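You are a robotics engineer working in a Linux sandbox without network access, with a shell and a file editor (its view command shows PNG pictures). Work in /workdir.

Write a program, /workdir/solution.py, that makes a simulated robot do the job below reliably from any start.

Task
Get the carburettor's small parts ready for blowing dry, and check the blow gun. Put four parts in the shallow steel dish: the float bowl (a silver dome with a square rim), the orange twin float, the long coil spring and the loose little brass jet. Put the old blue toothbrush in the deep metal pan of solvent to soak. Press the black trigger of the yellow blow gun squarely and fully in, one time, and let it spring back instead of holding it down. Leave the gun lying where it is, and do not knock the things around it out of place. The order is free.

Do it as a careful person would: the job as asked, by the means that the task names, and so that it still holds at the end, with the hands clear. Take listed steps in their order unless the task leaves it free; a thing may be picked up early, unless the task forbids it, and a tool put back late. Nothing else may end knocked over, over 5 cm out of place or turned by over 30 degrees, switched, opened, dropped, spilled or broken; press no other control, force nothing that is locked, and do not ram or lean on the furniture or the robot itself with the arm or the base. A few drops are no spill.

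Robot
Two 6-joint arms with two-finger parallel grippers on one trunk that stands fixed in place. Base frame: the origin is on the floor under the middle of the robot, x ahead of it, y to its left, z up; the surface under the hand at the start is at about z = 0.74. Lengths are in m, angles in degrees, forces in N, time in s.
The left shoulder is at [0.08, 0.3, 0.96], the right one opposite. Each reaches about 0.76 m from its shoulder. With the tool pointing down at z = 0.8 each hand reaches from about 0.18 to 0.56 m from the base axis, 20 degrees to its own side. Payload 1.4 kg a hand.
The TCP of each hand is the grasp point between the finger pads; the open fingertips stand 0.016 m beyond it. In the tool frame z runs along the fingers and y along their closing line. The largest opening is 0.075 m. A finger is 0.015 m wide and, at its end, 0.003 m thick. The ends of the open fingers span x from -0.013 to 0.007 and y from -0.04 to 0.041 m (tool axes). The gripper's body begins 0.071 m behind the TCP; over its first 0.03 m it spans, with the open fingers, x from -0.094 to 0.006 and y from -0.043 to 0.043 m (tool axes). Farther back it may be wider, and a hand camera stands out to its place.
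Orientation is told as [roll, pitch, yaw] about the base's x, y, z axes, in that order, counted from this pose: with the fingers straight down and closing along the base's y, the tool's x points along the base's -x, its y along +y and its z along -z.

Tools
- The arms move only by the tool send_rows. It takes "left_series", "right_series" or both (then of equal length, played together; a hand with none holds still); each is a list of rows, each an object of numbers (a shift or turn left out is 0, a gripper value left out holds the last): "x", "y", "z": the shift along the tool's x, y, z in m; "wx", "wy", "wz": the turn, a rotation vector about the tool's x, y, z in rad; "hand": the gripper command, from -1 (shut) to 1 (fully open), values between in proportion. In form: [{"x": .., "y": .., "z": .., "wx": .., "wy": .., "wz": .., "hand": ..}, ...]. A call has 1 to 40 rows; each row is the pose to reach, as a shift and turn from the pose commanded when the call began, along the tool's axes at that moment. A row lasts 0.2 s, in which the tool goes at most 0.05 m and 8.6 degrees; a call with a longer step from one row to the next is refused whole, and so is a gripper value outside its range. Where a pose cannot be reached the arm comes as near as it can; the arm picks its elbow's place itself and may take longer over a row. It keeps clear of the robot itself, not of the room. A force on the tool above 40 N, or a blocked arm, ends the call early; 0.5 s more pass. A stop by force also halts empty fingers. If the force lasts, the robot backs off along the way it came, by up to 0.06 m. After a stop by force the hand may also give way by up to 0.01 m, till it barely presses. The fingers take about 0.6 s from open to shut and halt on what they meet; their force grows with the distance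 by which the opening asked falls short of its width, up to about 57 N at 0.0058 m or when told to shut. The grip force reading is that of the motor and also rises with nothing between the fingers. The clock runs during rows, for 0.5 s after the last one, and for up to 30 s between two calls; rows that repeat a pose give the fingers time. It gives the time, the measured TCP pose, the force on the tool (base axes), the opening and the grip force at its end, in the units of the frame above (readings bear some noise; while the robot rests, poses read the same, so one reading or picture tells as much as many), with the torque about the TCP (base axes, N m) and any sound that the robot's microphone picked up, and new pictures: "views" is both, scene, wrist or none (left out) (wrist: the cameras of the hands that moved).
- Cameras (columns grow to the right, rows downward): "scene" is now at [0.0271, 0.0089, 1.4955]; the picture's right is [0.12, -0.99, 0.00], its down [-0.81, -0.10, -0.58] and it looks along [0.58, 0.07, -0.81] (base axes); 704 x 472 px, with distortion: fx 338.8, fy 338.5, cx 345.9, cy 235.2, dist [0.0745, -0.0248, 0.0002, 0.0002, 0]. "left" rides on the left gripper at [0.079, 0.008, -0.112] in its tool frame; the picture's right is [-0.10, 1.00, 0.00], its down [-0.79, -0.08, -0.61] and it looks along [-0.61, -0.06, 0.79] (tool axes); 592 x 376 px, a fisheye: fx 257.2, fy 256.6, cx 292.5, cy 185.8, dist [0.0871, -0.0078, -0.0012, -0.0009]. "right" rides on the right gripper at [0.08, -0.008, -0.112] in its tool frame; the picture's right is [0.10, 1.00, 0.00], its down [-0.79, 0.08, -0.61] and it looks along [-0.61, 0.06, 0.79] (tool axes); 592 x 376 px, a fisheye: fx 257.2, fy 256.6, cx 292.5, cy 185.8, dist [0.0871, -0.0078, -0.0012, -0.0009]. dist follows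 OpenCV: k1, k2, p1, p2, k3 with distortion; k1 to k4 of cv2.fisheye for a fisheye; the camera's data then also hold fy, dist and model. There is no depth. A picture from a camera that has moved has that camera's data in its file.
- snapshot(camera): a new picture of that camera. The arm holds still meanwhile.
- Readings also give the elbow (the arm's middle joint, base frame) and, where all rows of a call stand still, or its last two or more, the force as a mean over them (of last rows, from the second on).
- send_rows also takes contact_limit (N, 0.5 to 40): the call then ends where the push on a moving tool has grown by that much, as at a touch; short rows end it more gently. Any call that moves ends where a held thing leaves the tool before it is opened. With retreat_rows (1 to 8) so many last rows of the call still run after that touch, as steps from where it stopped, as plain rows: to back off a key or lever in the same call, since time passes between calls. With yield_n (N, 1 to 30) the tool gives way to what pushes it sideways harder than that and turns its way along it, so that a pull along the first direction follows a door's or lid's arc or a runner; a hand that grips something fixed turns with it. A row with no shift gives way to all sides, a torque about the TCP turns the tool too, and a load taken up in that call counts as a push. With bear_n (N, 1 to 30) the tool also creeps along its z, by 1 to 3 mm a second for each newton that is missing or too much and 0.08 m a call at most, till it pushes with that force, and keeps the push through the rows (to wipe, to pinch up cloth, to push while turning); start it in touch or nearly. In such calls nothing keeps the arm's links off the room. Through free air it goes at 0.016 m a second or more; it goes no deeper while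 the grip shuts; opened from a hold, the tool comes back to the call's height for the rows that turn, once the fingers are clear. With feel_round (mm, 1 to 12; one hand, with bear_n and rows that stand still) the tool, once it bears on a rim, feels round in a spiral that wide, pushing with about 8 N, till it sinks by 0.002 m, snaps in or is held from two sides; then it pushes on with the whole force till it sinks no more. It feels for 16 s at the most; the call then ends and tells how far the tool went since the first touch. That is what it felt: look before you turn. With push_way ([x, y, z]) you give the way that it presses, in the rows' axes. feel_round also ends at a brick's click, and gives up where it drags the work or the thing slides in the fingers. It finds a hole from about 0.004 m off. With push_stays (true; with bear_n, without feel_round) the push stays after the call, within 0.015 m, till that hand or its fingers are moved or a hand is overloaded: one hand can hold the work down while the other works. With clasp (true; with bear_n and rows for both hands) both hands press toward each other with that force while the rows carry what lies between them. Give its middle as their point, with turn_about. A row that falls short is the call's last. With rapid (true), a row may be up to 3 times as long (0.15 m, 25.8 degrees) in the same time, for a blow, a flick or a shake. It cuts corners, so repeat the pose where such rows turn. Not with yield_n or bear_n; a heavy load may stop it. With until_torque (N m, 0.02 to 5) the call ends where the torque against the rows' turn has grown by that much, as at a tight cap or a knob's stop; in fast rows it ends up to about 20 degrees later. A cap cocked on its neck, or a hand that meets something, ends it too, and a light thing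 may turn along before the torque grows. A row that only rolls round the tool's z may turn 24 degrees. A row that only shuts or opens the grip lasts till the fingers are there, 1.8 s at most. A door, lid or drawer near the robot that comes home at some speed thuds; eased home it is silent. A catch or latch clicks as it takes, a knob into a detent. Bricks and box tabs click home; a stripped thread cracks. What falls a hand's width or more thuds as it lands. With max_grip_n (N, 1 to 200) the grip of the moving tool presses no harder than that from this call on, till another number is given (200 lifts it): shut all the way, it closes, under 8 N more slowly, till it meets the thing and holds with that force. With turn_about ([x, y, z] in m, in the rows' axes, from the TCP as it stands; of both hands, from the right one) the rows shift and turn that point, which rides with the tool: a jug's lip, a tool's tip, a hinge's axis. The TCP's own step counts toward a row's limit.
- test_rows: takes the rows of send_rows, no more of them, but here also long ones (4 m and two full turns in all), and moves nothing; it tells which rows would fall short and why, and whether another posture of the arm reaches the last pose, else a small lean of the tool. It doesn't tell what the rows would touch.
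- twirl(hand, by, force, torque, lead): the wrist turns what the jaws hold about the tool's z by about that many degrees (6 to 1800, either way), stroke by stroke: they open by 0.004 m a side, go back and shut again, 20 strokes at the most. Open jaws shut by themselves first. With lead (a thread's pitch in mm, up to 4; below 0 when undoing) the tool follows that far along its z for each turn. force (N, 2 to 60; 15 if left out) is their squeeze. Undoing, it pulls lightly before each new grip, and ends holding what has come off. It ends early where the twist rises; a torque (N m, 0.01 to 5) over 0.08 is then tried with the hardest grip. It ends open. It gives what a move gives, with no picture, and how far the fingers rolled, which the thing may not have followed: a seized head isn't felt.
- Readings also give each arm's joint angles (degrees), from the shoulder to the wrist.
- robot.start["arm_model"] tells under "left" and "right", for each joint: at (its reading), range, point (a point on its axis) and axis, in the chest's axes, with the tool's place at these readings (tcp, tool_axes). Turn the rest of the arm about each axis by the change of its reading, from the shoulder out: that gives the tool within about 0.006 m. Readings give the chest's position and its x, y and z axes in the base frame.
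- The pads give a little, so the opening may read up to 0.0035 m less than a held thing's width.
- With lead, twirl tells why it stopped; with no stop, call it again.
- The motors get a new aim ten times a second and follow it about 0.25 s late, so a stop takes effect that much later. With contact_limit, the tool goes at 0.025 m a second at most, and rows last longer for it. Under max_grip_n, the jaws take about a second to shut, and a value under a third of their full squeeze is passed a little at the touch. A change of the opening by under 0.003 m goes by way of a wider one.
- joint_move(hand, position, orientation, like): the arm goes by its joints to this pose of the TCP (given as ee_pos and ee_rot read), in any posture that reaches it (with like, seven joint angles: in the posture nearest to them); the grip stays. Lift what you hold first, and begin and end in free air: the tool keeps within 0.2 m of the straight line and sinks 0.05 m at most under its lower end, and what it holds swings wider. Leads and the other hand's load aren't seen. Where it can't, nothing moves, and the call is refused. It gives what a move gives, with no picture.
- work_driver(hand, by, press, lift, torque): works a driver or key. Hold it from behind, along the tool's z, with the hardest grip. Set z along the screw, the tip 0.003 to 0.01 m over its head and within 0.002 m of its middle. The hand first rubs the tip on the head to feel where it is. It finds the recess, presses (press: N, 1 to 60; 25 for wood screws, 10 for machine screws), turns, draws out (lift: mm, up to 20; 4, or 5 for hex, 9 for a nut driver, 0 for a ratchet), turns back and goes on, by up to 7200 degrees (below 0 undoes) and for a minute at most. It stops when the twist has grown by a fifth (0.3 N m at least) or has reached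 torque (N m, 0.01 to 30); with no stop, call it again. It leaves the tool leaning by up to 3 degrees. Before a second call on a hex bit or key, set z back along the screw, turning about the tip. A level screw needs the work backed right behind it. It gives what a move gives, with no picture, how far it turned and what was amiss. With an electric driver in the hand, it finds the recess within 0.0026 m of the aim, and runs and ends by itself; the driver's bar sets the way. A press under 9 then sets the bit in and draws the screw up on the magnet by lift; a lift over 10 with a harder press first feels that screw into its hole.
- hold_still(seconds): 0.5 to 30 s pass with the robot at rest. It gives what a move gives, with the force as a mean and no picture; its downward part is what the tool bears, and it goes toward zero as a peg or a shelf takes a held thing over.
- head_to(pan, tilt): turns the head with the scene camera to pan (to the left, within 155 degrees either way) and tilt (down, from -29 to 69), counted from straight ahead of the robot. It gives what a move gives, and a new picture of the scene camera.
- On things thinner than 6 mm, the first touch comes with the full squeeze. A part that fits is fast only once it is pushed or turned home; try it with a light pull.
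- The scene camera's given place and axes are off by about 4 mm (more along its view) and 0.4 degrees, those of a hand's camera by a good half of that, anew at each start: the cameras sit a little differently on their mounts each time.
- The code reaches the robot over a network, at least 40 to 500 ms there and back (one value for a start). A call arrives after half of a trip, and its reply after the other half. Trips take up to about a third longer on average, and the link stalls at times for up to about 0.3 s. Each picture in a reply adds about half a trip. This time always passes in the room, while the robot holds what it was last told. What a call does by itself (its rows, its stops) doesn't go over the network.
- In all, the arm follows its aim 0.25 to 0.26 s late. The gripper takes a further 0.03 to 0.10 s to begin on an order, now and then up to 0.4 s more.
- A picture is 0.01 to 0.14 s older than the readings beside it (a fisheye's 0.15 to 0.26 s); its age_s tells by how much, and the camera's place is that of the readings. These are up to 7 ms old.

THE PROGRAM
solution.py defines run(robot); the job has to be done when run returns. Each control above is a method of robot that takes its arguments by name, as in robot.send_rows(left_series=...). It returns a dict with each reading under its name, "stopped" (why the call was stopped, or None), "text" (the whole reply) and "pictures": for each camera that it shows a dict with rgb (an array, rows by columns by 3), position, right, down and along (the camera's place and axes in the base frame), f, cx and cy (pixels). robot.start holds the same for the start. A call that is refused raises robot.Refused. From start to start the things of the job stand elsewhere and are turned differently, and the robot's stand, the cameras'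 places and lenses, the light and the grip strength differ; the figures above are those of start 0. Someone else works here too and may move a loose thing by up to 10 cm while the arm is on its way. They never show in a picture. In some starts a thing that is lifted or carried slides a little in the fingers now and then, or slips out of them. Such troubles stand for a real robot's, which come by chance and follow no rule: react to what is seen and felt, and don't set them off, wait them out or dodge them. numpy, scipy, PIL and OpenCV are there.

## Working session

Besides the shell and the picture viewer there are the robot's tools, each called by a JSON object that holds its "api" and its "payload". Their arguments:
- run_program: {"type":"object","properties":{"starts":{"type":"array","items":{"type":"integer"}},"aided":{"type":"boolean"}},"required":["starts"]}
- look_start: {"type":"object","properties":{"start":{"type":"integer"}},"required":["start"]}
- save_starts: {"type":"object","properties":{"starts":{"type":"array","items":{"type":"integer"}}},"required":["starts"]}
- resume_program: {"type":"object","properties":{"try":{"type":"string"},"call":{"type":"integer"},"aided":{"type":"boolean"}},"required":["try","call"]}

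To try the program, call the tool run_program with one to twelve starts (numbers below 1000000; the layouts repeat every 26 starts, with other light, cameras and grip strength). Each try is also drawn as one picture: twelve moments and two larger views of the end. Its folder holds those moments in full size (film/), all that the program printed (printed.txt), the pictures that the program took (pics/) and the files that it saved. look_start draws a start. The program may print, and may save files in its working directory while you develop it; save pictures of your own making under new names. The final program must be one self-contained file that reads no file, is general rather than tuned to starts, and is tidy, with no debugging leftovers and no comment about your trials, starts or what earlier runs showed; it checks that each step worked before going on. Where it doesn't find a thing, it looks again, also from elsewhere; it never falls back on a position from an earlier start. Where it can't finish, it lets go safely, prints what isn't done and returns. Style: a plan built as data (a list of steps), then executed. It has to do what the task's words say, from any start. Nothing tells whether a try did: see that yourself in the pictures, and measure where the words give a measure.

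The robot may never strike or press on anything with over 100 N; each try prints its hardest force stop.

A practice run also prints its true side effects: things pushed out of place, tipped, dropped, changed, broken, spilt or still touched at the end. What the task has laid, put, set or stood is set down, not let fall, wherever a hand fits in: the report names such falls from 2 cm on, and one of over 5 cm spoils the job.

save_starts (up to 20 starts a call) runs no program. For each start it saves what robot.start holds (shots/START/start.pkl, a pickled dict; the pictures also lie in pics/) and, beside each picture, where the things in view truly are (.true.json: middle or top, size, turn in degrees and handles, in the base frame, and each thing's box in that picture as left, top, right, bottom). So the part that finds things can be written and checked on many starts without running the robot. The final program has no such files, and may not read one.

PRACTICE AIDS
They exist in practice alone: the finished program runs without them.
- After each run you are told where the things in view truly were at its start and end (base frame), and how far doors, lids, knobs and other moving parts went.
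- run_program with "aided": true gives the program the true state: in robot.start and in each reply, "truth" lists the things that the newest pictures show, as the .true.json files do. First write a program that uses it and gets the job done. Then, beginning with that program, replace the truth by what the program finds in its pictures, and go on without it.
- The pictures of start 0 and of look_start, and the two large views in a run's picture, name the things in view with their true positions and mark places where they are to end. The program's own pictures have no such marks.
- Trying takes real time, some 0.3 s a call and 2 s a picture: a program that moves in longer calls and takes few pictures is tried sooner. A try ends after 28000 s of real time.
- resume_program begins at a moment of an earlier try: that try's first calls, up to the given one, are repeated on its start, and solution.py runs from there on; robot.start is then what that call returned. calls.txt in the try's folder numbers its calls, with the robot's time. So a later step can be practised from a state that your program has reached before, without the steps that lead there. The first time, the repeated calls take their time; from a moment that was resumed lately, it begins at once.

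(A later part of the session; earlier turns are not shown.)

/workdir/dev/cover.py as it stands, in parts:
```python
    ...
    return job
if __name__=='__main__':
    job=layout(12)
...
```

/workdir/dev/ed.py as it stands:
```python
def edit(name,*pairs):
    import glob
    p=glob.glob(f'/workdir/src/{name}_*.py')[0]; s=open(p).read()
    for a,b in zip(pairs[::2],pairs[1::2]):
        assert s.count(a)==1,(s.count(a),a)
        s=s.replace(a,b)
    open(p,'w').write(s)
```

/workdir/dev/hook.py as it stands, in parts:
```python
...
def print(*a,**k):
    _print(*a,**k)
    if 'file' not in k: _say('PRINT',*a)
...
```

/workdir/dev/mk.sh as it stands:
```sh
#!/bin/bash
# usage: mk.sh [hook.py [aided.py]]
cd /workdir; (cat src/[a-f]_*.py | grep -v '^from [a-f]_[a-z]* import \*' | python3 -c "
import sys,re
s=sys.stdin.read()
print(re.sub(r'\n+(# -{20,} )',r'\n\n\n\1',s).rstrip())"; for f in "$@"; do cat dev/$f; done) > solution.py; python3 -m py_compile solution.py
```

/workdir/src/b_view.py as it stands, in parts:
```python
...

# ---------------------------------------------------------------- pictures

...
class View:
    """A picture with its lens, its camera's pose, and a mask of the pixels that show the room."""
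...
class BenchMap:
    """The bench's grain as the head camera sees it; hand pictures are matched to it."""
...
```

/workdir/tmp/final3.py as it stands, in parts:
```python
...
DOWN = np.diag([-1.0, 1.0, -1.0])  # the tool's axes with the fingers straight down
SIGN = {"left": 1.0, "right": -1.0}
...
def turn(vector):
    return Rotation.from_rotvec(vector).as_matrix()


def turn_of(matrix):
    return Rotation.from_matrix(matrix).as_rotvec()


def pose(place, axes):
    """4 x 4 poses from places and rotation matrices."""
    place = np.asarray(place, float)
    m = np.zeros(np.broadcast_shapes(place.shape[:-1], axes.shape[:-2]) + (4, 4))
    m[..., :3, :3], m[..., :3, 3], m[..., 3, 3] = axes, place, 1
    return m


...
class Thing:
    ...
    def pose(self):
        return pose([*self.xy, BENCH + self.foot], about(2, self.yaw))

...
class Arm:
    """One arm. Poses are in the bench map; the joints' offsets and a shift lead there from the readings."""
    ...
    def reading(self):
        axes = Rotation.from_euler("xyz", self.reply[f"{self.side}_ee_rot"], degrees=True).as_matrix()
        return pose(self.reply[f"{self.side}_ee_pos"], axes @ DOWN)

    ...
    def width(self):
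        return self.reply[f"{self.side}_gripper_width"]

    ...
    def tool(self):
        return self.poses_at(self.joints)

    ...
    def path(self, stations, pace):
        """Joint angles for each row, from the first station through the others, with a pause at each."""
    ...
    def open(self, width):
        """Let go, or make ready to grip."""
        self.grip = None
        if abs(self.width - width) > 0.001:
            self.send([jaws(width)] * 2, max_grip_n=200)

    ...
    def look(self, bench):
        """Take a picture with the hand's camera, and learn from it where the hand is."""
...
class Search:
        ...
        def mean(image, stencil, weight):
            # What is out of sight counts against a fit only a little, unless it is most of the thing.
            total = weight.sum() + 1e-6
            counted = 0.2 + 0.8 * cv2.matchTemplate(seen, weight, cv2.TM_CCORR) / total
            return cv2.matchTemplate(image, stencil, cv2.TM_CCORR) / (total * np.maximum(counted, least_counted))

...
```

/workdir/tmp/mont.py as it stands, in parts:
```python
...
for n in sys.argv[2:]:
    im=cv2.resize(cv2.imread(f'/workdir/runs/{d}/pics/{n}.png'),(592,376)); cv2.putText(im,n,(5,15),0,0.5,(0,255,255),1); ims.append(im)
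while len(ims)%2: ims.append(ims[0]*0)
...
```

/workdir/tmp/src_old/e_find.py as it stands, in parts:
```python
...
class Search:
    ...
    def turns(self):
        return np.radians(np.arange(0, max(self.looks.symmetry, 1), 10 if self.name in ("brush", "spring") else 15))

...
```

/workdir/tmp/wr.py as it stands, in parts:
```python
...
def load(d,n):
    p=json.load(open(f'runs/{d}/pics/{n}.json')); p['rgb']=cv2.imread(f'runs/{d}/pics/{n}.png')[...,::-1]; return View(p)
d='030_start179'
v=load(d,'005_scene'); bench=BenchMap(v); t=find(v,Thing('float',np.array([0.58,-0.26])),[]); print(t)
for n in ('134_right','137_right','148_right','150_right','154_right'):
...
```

View /workdir/tmp/m.png

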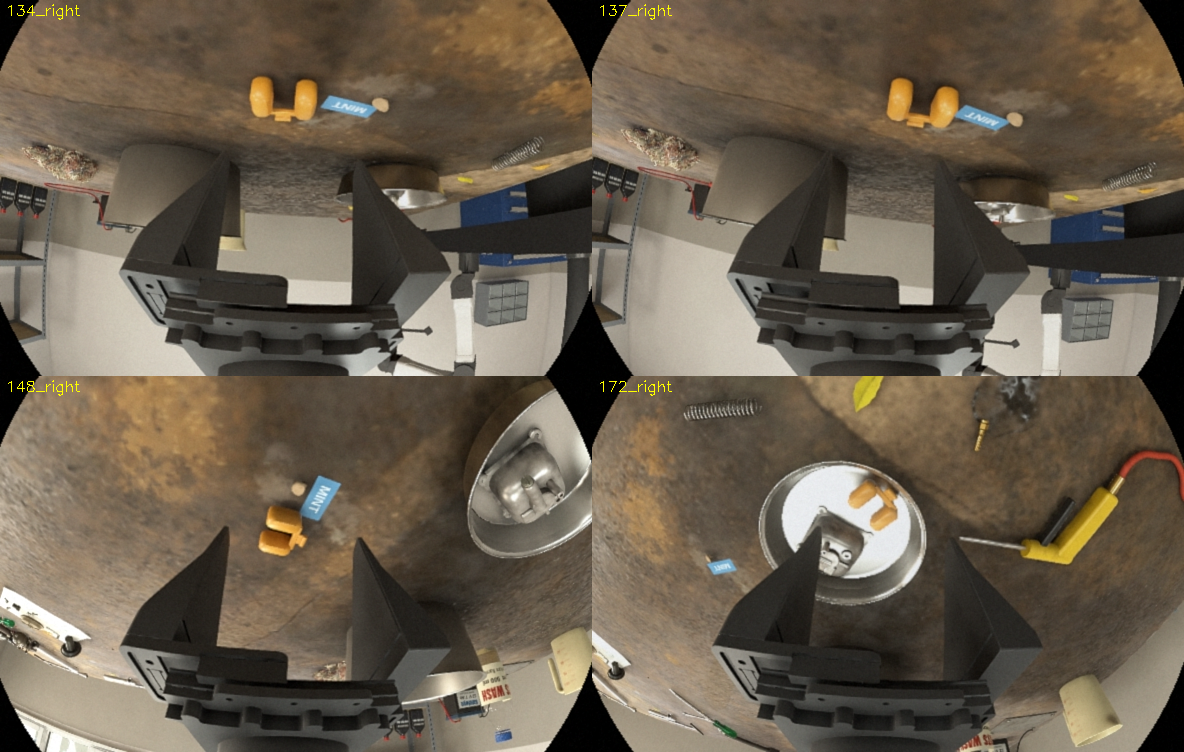

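```bash
cd /workdir; sed -n 79,150p src/b_view.py; cat > dev/replay.py <<'E'
import sys,json,glob,os; sys.path.insert(0,'/workdir/src')
from f_job import *
def pic(d,n):
    p=json.load(open(f'/workdir/runs/{d}/pics/{n}.json')); p['rgb']=cv2.imread(f'/workdir/runs/{d}/pics/{n}.png')[...,::-1]; return p
def mount(side):
    s=SIGN[side]; ax=np.column_stack([[-0.10*s,1,0],[-0.79,-0.08*s,-0.61],[-0.61,-0.06*s,0.79]])
    return pose([0.0795,0.008*s,-0.112],turn(turn_of(ax)))
def reply(side,p,w):
    t=View(p).pose@np.linalg.inv(mount(side))
    return {side+'_ee_pos':t[:3,3],side+'_ee_rot':Rotation.from_matrix(t[:3,:3]@DOWN).as_euler('xyz',degrees=True),side+'_gripper_width':w,'pictures':{side:p}}
class R:
    def snapshot(s,camera): return s.now
def replay(d,side,widths,upto=999):
    bench=BenchMap(View(pic(d,'005_scene'))); r=R(); r.start=reply(side,pic(d,'000_'+side),0.075); a=Arm(r,side)
    for f in sorted(glob.glob(f'/workdir/runs/{d}/pics/*{side}.png'))[1:]:
        n=os.path.basename(f)[:-4]
        if int(n[:3])>upto: break
        r.now=a.reply=reply(side,pic(d,n),widths.get(int(n[:3]),0.075)); b=a.tool; v=a.look(bench)
        print(n,a.sightings[-1][1] is v.pose,np.round((a.tool-b)[:3,3]*1000,1),np.round(np.degrees(turn_of(a.tool[:3,:3]@b[:3,:3].T)),1),a.tool[:3,3].round(3),a.reading[:3,3].round(3),np.degrees(a.joints).round())
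if __name__=='__main__': replay('030_start179','right',{122:0.05,137:0.07,154:0.065},154)
E
python3 dev/replay.py
```

```text
class BenchMap:
    """The bench's grain as the head camera sees it; hand pictures are matched to it."""
    LOW, HIGH, STEP, PATCH = (0.13, -0.7), (1.05, 0.7), 0.002, 12

    def __init__(self, view):
        self.points = grid(self.LOW, self.HIGH, self.STEP)
        self.grain = self.grain_of(view)[0]
        logs = sample(np.log(view.rgb + 8), view.pixels(self.points))
        marks = np.linalg.norm(blur(logs, 1.5) - blur(logs, 10), axis=2) > 0.5
        self.bare = cv2.dilate(marks.astype(np.uint8), np.ones((25, 25))) == 0

    def is_bare(self, points):
        return sample(self.bare.astype(np.float32), ((points[..., :2] - self.LOW) / self.STEP)[..., ::-1]) > 0.5

    def grain_of(self, view):
        logs = np.log(blur(view.rgb, 0.7) + 8)
        flat = sample(np.dstack([logs.mean(2), 1.5 * (logs[..., 0] - logs[..., 2])]), view.pixels(self.points))
        seen = view.shows(self.points)
        grain = masked_blur(flat, seen, 1) - masked_blur(flat, seen, 5)
        strength = np.sqrt(masked_blur((grain ** 2).sum(2), seen, 3) + 0.015 ** 2)
        return grain * (seen / strength)[..., None], seen

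    def pairs(self, view, reach):
        """Patches from all over the picture: where the view puts them, and where the map has them."""
        grain, seen = self.grain_of(view)
        h, size = self.PATCH, 2 * self.PATCH + 1
        padded = cv2.copyMakeBorder(self.grain, reach, reach, reach, reach, cv2.BORDER_CONSTANT)
        corners = 5 * np.argwhere(cv2.blur(seen.astype(np.float32), (size, size))[h:-h:5, h:-h:5] > 0.8)
        tiles = view.pixels(self.points[corners[:, 0] + h, corners[:, 1] + h]) // 16
        found = []
        for i, j in corners[np.unique(tiles, axis=0, return_index=True)[1]]:
            fit = cv2.matchTemplate(padded[i:i + size + 2 * reach, j:j + size + 2 * reach],
                                    grain[i:i + size, j:j + size], cv2.TM_CCORR_NORMED)
            _, peak, _, (b, a) = cv2.minMaxLoc(fit)
            if peak > 0.4 and 0 < a < 2 * reach and 0 < b < 2 * reach:
                before, after = fit[[a - 1, a], [b, b - 1]], fit[[a + 1, a], [b, b + 1]]
                shift = (before - after) / (before + after - 2 * peak - 1e-6) / 2 + [a - reach, b - reach]
                found.append(self.points[i + h, j + h] + [[0, 0, 0], [*shift * self.STEP, 0]])
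        return np.swapaxes(np.reshape(found, (-1, 2, 3)), 0, 1)

    def match(self, view, pivot):
        """Correct the view's pose, mostly by a turn about the pivot, and tell whether that worked."""
        first = view.pose
        for reaches in ((12, 4), (45, 12, 4)):
            if all(self.refine(view, pivot, reach) for reach in reaches):
                return True
            view.pose = first
        return False

    def refine(self, view, pivot, reach):
        """Give the view the pose on which most patches agree, and tell whether enough do."""
        seen, mapped = self.pairs(view, reach)
        if len(seen) < 20:
            return False
        noise = np.hypot(0.8, 0.0008 * view.focal[0] / np.linalg.norm(seen - view.eye, axis=1))[:, None]
        pixels = view.pixels(seen)

        def camera(change):
            return pose(pivot + 0.004 * change[:3], turn(0.03 * change[3:])) @ shifted(view.pose, -pivot)

        def misses(change):
            return (pixels - view.pixels(mapped, camera(change))) / noise

        def solve(weights, miss):
            normal = np.einsum("...n,nia,nib->...ab", weights, slopes, slopes, optimize=True) + np.eye(6)
            return np.linalg.solve(normal, (weights @ np.einsum("nia,ni->na", slopes, miss))[..., None])[..., 0]

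        miss = misses(np.zeros(6))
        slopes = np.dstack([(miss - misses(0.01 * unit)) / 0.01 for unit in np.eye(6)])
        fours = np.argsort(np.random.default_rng(0).random((400, len(seen)))) < 4
        guesses = solve(4.0 * fours, miss)
012_right True [-1.9  5.9 -5.5] [ 1.7 -4.4  3.6] [ 0.271 -0.113  0.85 ] [ 0.273 -0.119  0.855] [ 30.  32. 100.  66.  80.  29.]
020_right True [-1.2 -4.3 -2.7] [-0.1  0.2  0. ] [ 0.381 -0.124  0.855] [ 0.383 -0.128  0.86 ] [23. 47. 70. 76. 85. 26.]
093_right True [-4.4 -0.8  1.5] [-0.2  0.1  0. ] [ 0.432 -0.229  0.818] [ 0.432 -0.231  0.816] [ 11.  36.  95.  45.  82. -34.]
096_right True [-0.4  0.5  0.4] [ 0.1 -0.   0.1] [ 0.422 -0.302  0.825] [ 0.424 -0.302  0.822] [  0.  31. 101.  44.  81. -44.]
098_right True [-0.2 -1.  -0.2] [ 0.  -0.  -0.2] [ 0.416 -0.301  0.785] [ 0.418 -0.3    0.783] [  1.  36. 103.  39.  81. -44.]
109_right True [0.2 0.3 0.2] [ 0.  0. -0.] [ 0.406 -0.284  0.859] [ 0.41  -0.283  0.859] [ 2. 35. 87. 62. 89.  5.]
111_right True [-1.3  1.5  1.7] [0.2 0.3 0.3] [ 0.409 -0.287  0.821] [ 0.415 -0.288  0.818] [ -0.  30. 104.  41.  94.  34.]
113_right True [ 0.4 -0.6 -0.7] [-0.  -0.  -0.1] [ 0.41  -0.29   0.789] [ 0.415 -0.29   0.786] [ -0.  34. 106.  36.  95.  36.]
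122_right True [-0.1  1.  -2.1] [-0.4 -0.1 -0.2] [ 0.461 -0.081  0.824] [ 0.464 -0.087  0.822] [26. 51. 67. 60. 97. 59.]
131_right True [ 0.4 -0.8  0. ] [-0.1 -0.1  0. ] [ 0.432 -0.082  0.854] [ 0.434 -0.087  0.852] [28. 43. 75. 57. 93. 31.]
134_right True [-7.7 -1.6 -1.8] [ 0.2 -0.5  0.1] [ 0.567 -0.277  0.807] [ 0.573 -0.277  0.807] [ -6.  73.  32.  78.  48. -85.]
137_right True [19.  -3.4 19.3] [-0.4 -3.9  0.1] [ 0.593 -0.272  0.803] [ 0.581 -0.268  0.784] [ -5.  82.  18.  83.  49. -86.]
148_right True [ -1.8   1.9 -10.2] [ 0.7  2.2 -0.9] [ 0.506 -0.256  0.813] [ 0.509 -0.255  0.809] [ 5. 48. 75. 47. 90. 10.]
150_right True [-1.1  1.7 -1.4] [-0.2  0.1  0.5] [ 0.544 -0.273  0.803] [ 0.545 -0.275  0.801] [  1.  61.  53.  66.  70. -68.]
154_right True [-0.2  0.1 -0.2] [-0. -0.  0.] [ 0.547 -0.273  0.779] [ 0.548 -0.274  0.777] [  1.  62.  55.  62.  70. -71.]
```

```bash
cd /workdir; cat > solution.py <<'E'
def run(robot):
    def show(r):
        print([l for l in r["text"].split("\n") if l.startswith(("right_ee", "right_j", "right_ft_f", "right hand"))])
    show(robot.start)
    robot.snapshot(camera="right")
    show(robot.hold_still(seconds=1.5))
    robot.snapshot(camera="right")
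E
```

```text
(no output)
```

{"api": "resume_program", "payload": {"try": "030_start179", "call": 126}}

```text
start 179: the program ran to its end; ended at 355 s after 3 calls; force stops 0; side effects: none; picture: runs/031_start179/film.png
truly, at the start (base frame, m): float bowl middle [0.444, -0.227, 0.76], turned -131.0 degrees; steel parts dish middle [0.45, -0.08, 0.761], turned -90.0 degrees; twin float middle [0.58, -0.259, 0.749], turned -95.0 degrees; slide spring middle [0.341, -0.197, 0.748], turned 91.0 degrees; main jet middle [0.346, 0.03, 0.743], turned -90.0 degrees; old toothbrush middle [0.702, 0.207, 0.748], turned -150.0 degrees; wash pan middle [0.746, -0.068, 0.791], turned -77.0 degrees; blow gun trigger middle [0.414, 0.138, 0.75], turned to -0.0 degrees (shut 0.0, open 18.0); blow gun middle [0.4, 0.119, 0.75], turned -91.0 degrees; fallen leaf middle [0.255, -0.158, 0.742], turned -125.0 degrees; vice jaw middle [0.21, 0.53, 0.81], slid to 0.0 (shut 0.0, open 0.08); fallen leaf middle [0.32, -0.07, 0.742], turned 153.0 degrees; vice screw bar middle [0.135, 0.53, 0.786], turned to 0.0 degrees (shut 0.0, open 200.0); sweet wrapper middle [0.533, -0.241, 0.74], its own corners [[0.511, -0.244, 0.74], [0.549, -0.255, 0.74], [0.554, -0.238, 0.74], [0.516, -0.226, 0.74]], 100% lying open
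truly, at the end (base frame, m): float bowl middle [0.464, -0.09, 0.774], turned -117.0 degrees; steel parts dish middle [0.45, -0.08, 0.761], turned -90.0 degrees; twin float middle [0.553, -0.261, 0.749], turned -103.0 degrees; slide spring middle [0.341, -0.197, 0.748], turned 91.0 degrees; main jet middle [0.346, 0.03, 0.743], turned -90.0 degrees; old toothbrush middle [0.744, -0.071, 0.788], turned 27.0 degrees; wash pan middle [0.746, -0.068, 0.791], turned -77.0 degrees; blow gun trigger middle [0.414, 0.139, 0.75], turned to -0.0 degrees (shut 0.0, open 18.0); pebble middle [0.512, -0.253, 0.742], turned -40.0 degrees; sweet wrapper middle [0.523, -0.237, 0.74], its own corners [[0.502, -0.24, 0.74], [0.54, -0.251, 0.74], [0.545, -0.234, 0.74], [0.507, -0.223, 0.74]], 100% lying open; vice jaw middle [0.21, 0.53, 0.81], slid to 0.0 (shut 0.0, open 0.08); vice screw bar middle [0.135, 0.53, 0.786], turned to 0.0 degrees (shut 0.0, open 200.0); fallen leaf middle [0.32, -0.07, 0.742], turned 153.0 degrees; fallen leaf middle [0.255, -0.158, 0.742], turned -125.0 degrees; blow gun middle [0.4, 0.12, 0.75], turned -92.0 degrees; clean cotton waste middle [0.951, -0.103, 0.756]
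truly, parts that move: blow gun trigger turns from 0 (shut) to 18 (open) degrees: -0 at the start, -0 to -0 on the way, -0 at the end; vice jaw slides from 0 (shut) to 80 (open) mm: 0 at the start, 0 to 0 on the way, 0 at the end; vice screw bar turns from 0 (shut) to 200 (open) degrees: 0 at the start, 0 to 0 on the way, 0 at the end
['right_ee_pos: [0.548, -0.275, 0.7765]', 'right_ee_rot: [6.1, -19.3, 70.6]', 'right_ft_force: [-0.4, 0.7, 1.9]', 'right_joint angles: [0.8, 62.6, 0.0, 55.0, 61.5, 69.9, -70.7]']
['right_ee_pos: [0.5479, -0.2751, 0.7763]', 'right_ee_rot: [6.1, -19.2, 70.6]', 'right_ft_force: [-0.1, 0.4, 1.6]', 'right_joint angles: [0.8, 62.6, 0.0, 55.0, 61.5, 69.9, -70.7]']
```

```bash
cd /workdir; cp tmp/final3.py solution.py; python3 - <<'E'
import cv2,glob,numpy as np,json
for f in ['runs/030_start179/pics/134_right.png','runs/030_start179/pics/137_right.png']+sorted(glob.glob('runs/031_start179/pics/*right.png'))[-2:]:
    im=cv2.imread(f).astype(float); m=(im[...,2]>170)&(im[...,0]<0.45*im[...,2])&(im[...,1]>0.5*im[...,2]); m[200:]=0; m[:,:200]=0; m[:,420:]=0
    j=json.load(open(f[:-4]+'.json')); print(f,np.argwhere(m).mean(0).round(),m.sum(),j['position'],j['age_s'])
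E
```

```text
runs/030_start179/pics/134_right.png [101. 283.] 1552 [0.5619, -0.4107, 0.8375] 0.195
runs/030_start179/pics/137_right.png [105. 328.] 1669 [0.573, -0.4021, 0.8149] 0.211
runs/031_start179/pics/155_right.png [145. 293.] 1277 [0.529, -0.3862, 0.8549] 0.183
runs/031_start179/pics/157_right.png [148. 292.] 1654 [0.5289, -0.3863, 0.8548] 0.181
```

```bash
cd /workdir; cp runs/031_start179/solution.py solution.py
```

```text
(no output)
```

{"api": "resume_program", "payload": {"try": "030_start179", "call": 111}}

```text
start 179: the program ran to its end; ended at 325 s after 3 calls; force stops 0; side effects: none; picture: runs/032_start179/film.png
truly, at the start (base frame, m): float bowl middle [0.444, -0.227, 0.76], turned -131.0 degrees; steel parts dish middle [0.45, -0.08, 0.761], turned -90.0 degrees; twin float middle [0.58, -0.259, 0.749], turned -95.0 degrees; slide spring middle [0.341, -0.197, 0.748], turned 91.0 degrees; main jet middle [0.346, 0.03, 0.743], turned -90.0 degrees; old toothbrush middle [0.702, 0.207, 0.748], turned -150.0 degrees; wash pan middle [0.746, -0.068, 0.791], turned -77.0 degrees; blow gun trigger middle [0.414, 0.138, 0.75], turned to -0.0 degrees (shut 0.0, open 18.0); blow gun middle [0.4, 0.119, 0.75], turned -91.0 degrees; fallen leaf middle [0.255, -0.158, 0.742], turned -125.0 degrees; vice jaw middle [0.21, 0.53, 0.81], slid to 0.0 (shut 0.0, open 0.08); fallen leaf middle [0.32, -0.07, 0.742], turned 153.0 degrees; vice screw bar middle [0.135, 0.53, 0.786], turned to 0.0 degrees (shut 0.0, open 200.0); sweet wrapper middle [0.533, -0.241, 0.74], its own corners [[0.511, -0.244, 0.74], [0.549, -0.255, 0.74], [0.554, -0.238, 0.74], [0.516, -0.226, 0.74]], 100% lying open
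truly, at the end (base frame, m): float bowl middle [0.464, -0.09, 0.774], turned -117.0 degrees; steel parts dish middle [0.45, -0.08, 0.761], turned -90.0 degrees; twin float middle [0.58, -0.259, 0.749], turned -95.0 degrees; slide spring middle [0.341, -0.197, 0.748], turned 91.0 degrees; main jet middle [0.346, 0.03, 0.743], turned -90.0 degrees; old toothbrush middle [0.744, -0.071, 0.788], turned 27.0 degrees; wash pan middle [0.746, -0.068, 0.791], turned -77.0 degrees; blow gun trigger middle [0.414, 0.139, 0.75], turned to -0.0 degrees (shut 0.0, open 18.0); sweet wrapper middle [0.533, -0.241, 0.74], its own corners [[0.511, -0.244, 0.74], [0.549, -0.255, 0.74], [0.554, -0.238, 0.74], [0.516, -0.226, 0.74]], 100% lying open; pebble middle [0.512, -0.253, 0.742], turned -40.0 degrees; vice jaw middle [0.21, 0.53, 0.81], slid to 0.0 (shut 0.0, open 0.08); vice screw bar middle [0.135, 0.53, 0.786], turned to 0.0 degrees (shut 0.0, open 200.0); fallen leaf middle [0.32, -0.07, 0.742], turned 153.0 degrees; fallen leaf middle [0.255, -0.158, 0.742], turned -125.0 degrees; blow gun middle [0.4, 0.12, 0.75], turned -92.0 degrees; clean cotton waste middle [0.951, -0.103, 0.756]
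truly, parts that move: blow gun trigger turns from 0 (shut) to 18 (open) degrees: -0 at the start, -0 to -0 on the way, -0 at the end; vice jaw slides from 0 (shut) to 80 (open) mm: 0 at the start, 0 to 0 on the way, 0 at the end; vice screw bar turns from 0 (shut) to 200 (open) degrees: 0 at the start, 0 to 0 on the way, 0 at the end
['right_ee_pos: [0.5808, -0.2689, 0.7834]', 'right_ee_rot: [8.3, -40.6, 76.5]', 'right_ft_force: [2.6, 0.1, -1.3]', 'right_joint angles: [-5.0, 83.0, 0.0, 16.6, 84.0, 48.8, -85.9]']
['right_ee_pos: [0.58, -0.2687, 0.7814]', 'right_ee_rot: [8.5, -40.6, 76.3]', 'right_ft_force: [2.3, -1.3, -0.8]', 'right_joint angles: [-5.0, 83.0, 0.0, 17.0, 83.8, 48.8, -85.9]']
```

```bash
cd /workdir; cp tmp/final3.py solution.py; python3 - <<'E'
import cv2,glob,numpy as np,json
for f in ['runs/030_start179/pics/137_right.png']+sorted(glob.glob('runs/032_start179/pics/*right.png'))[-2:]:
    im=cv2.imread(f).astype(float); m=(im[...,2]>170)&(im[...,0]<0.45*im[...,2])&(im[...,1]>0.5*im[...,2]); m[200:]=0; m[:,:200]=0; m[:,420:]=0
    j=json.load(open(f[:-4]+'.json')); print(f,np.argwhere(m).mean(0).round(),m.sum(),j['position'],j['age_s'])
E
```

```text
runs/030_start179/pics/137_right.png [105. 328.] 1669 [0.573, -0.4021, 0.8149] 0.211
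runs/032_start179/pics/138_right.png [106. 329.] 1667 [0.573, -0.402, 0.8151] 0.211
runs/032_start179/pics/140_right.png [132. 284.] 1578 [0.572, -0.402, 0.8131] 0.199
```

```bash
cd /workdir/dev; python3 - <<'E'
from ed import edit
edit('d','''            count = int(10 * max(shifts.max() / 0.04, turns.max() / 0.12) / pace) + 2
''','''            swing = np.abs(station - rows[-1]).max()
            count = int(max(10 * shifts.max() / 0.04, 10 * turns.max() / 0.12, swing / 0.15) / pace) + 2
''',
'''        """Take a picture with the hand's camera, and learn from it where the hand is."""
''','''        """Come to rest, take a picture with the hand's camera, and learn from it where the hand is."""
        self.reply = self.robot.hold_still(seconds=0.5)
''')
E
cd ..; dev/mk.sh; cp solution.py tmp/final4.py; diff solution.py tmp/final3.py
```

```text
742,743c742
<             swing = np.abs(station - rows[-1]).max()
<             count = int(max(10 * shifts.max() / 0.04, 10 * turns.max() / 0.12, swing / 0.15) / pace) + 2
---
>             count = int(10 * max(shifts.max() / 0.04, turns.max() / 0.12) / pace) + 2
818,819c817
<         """Come to rest, take a picture with the hand's camera, and learn from it where the hand is."""
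<         self.reply = self.robot.hold_still(seconds=0.5)
---
>         """Take a picture with the hand's camera, and learn from it where the hand is."""
```

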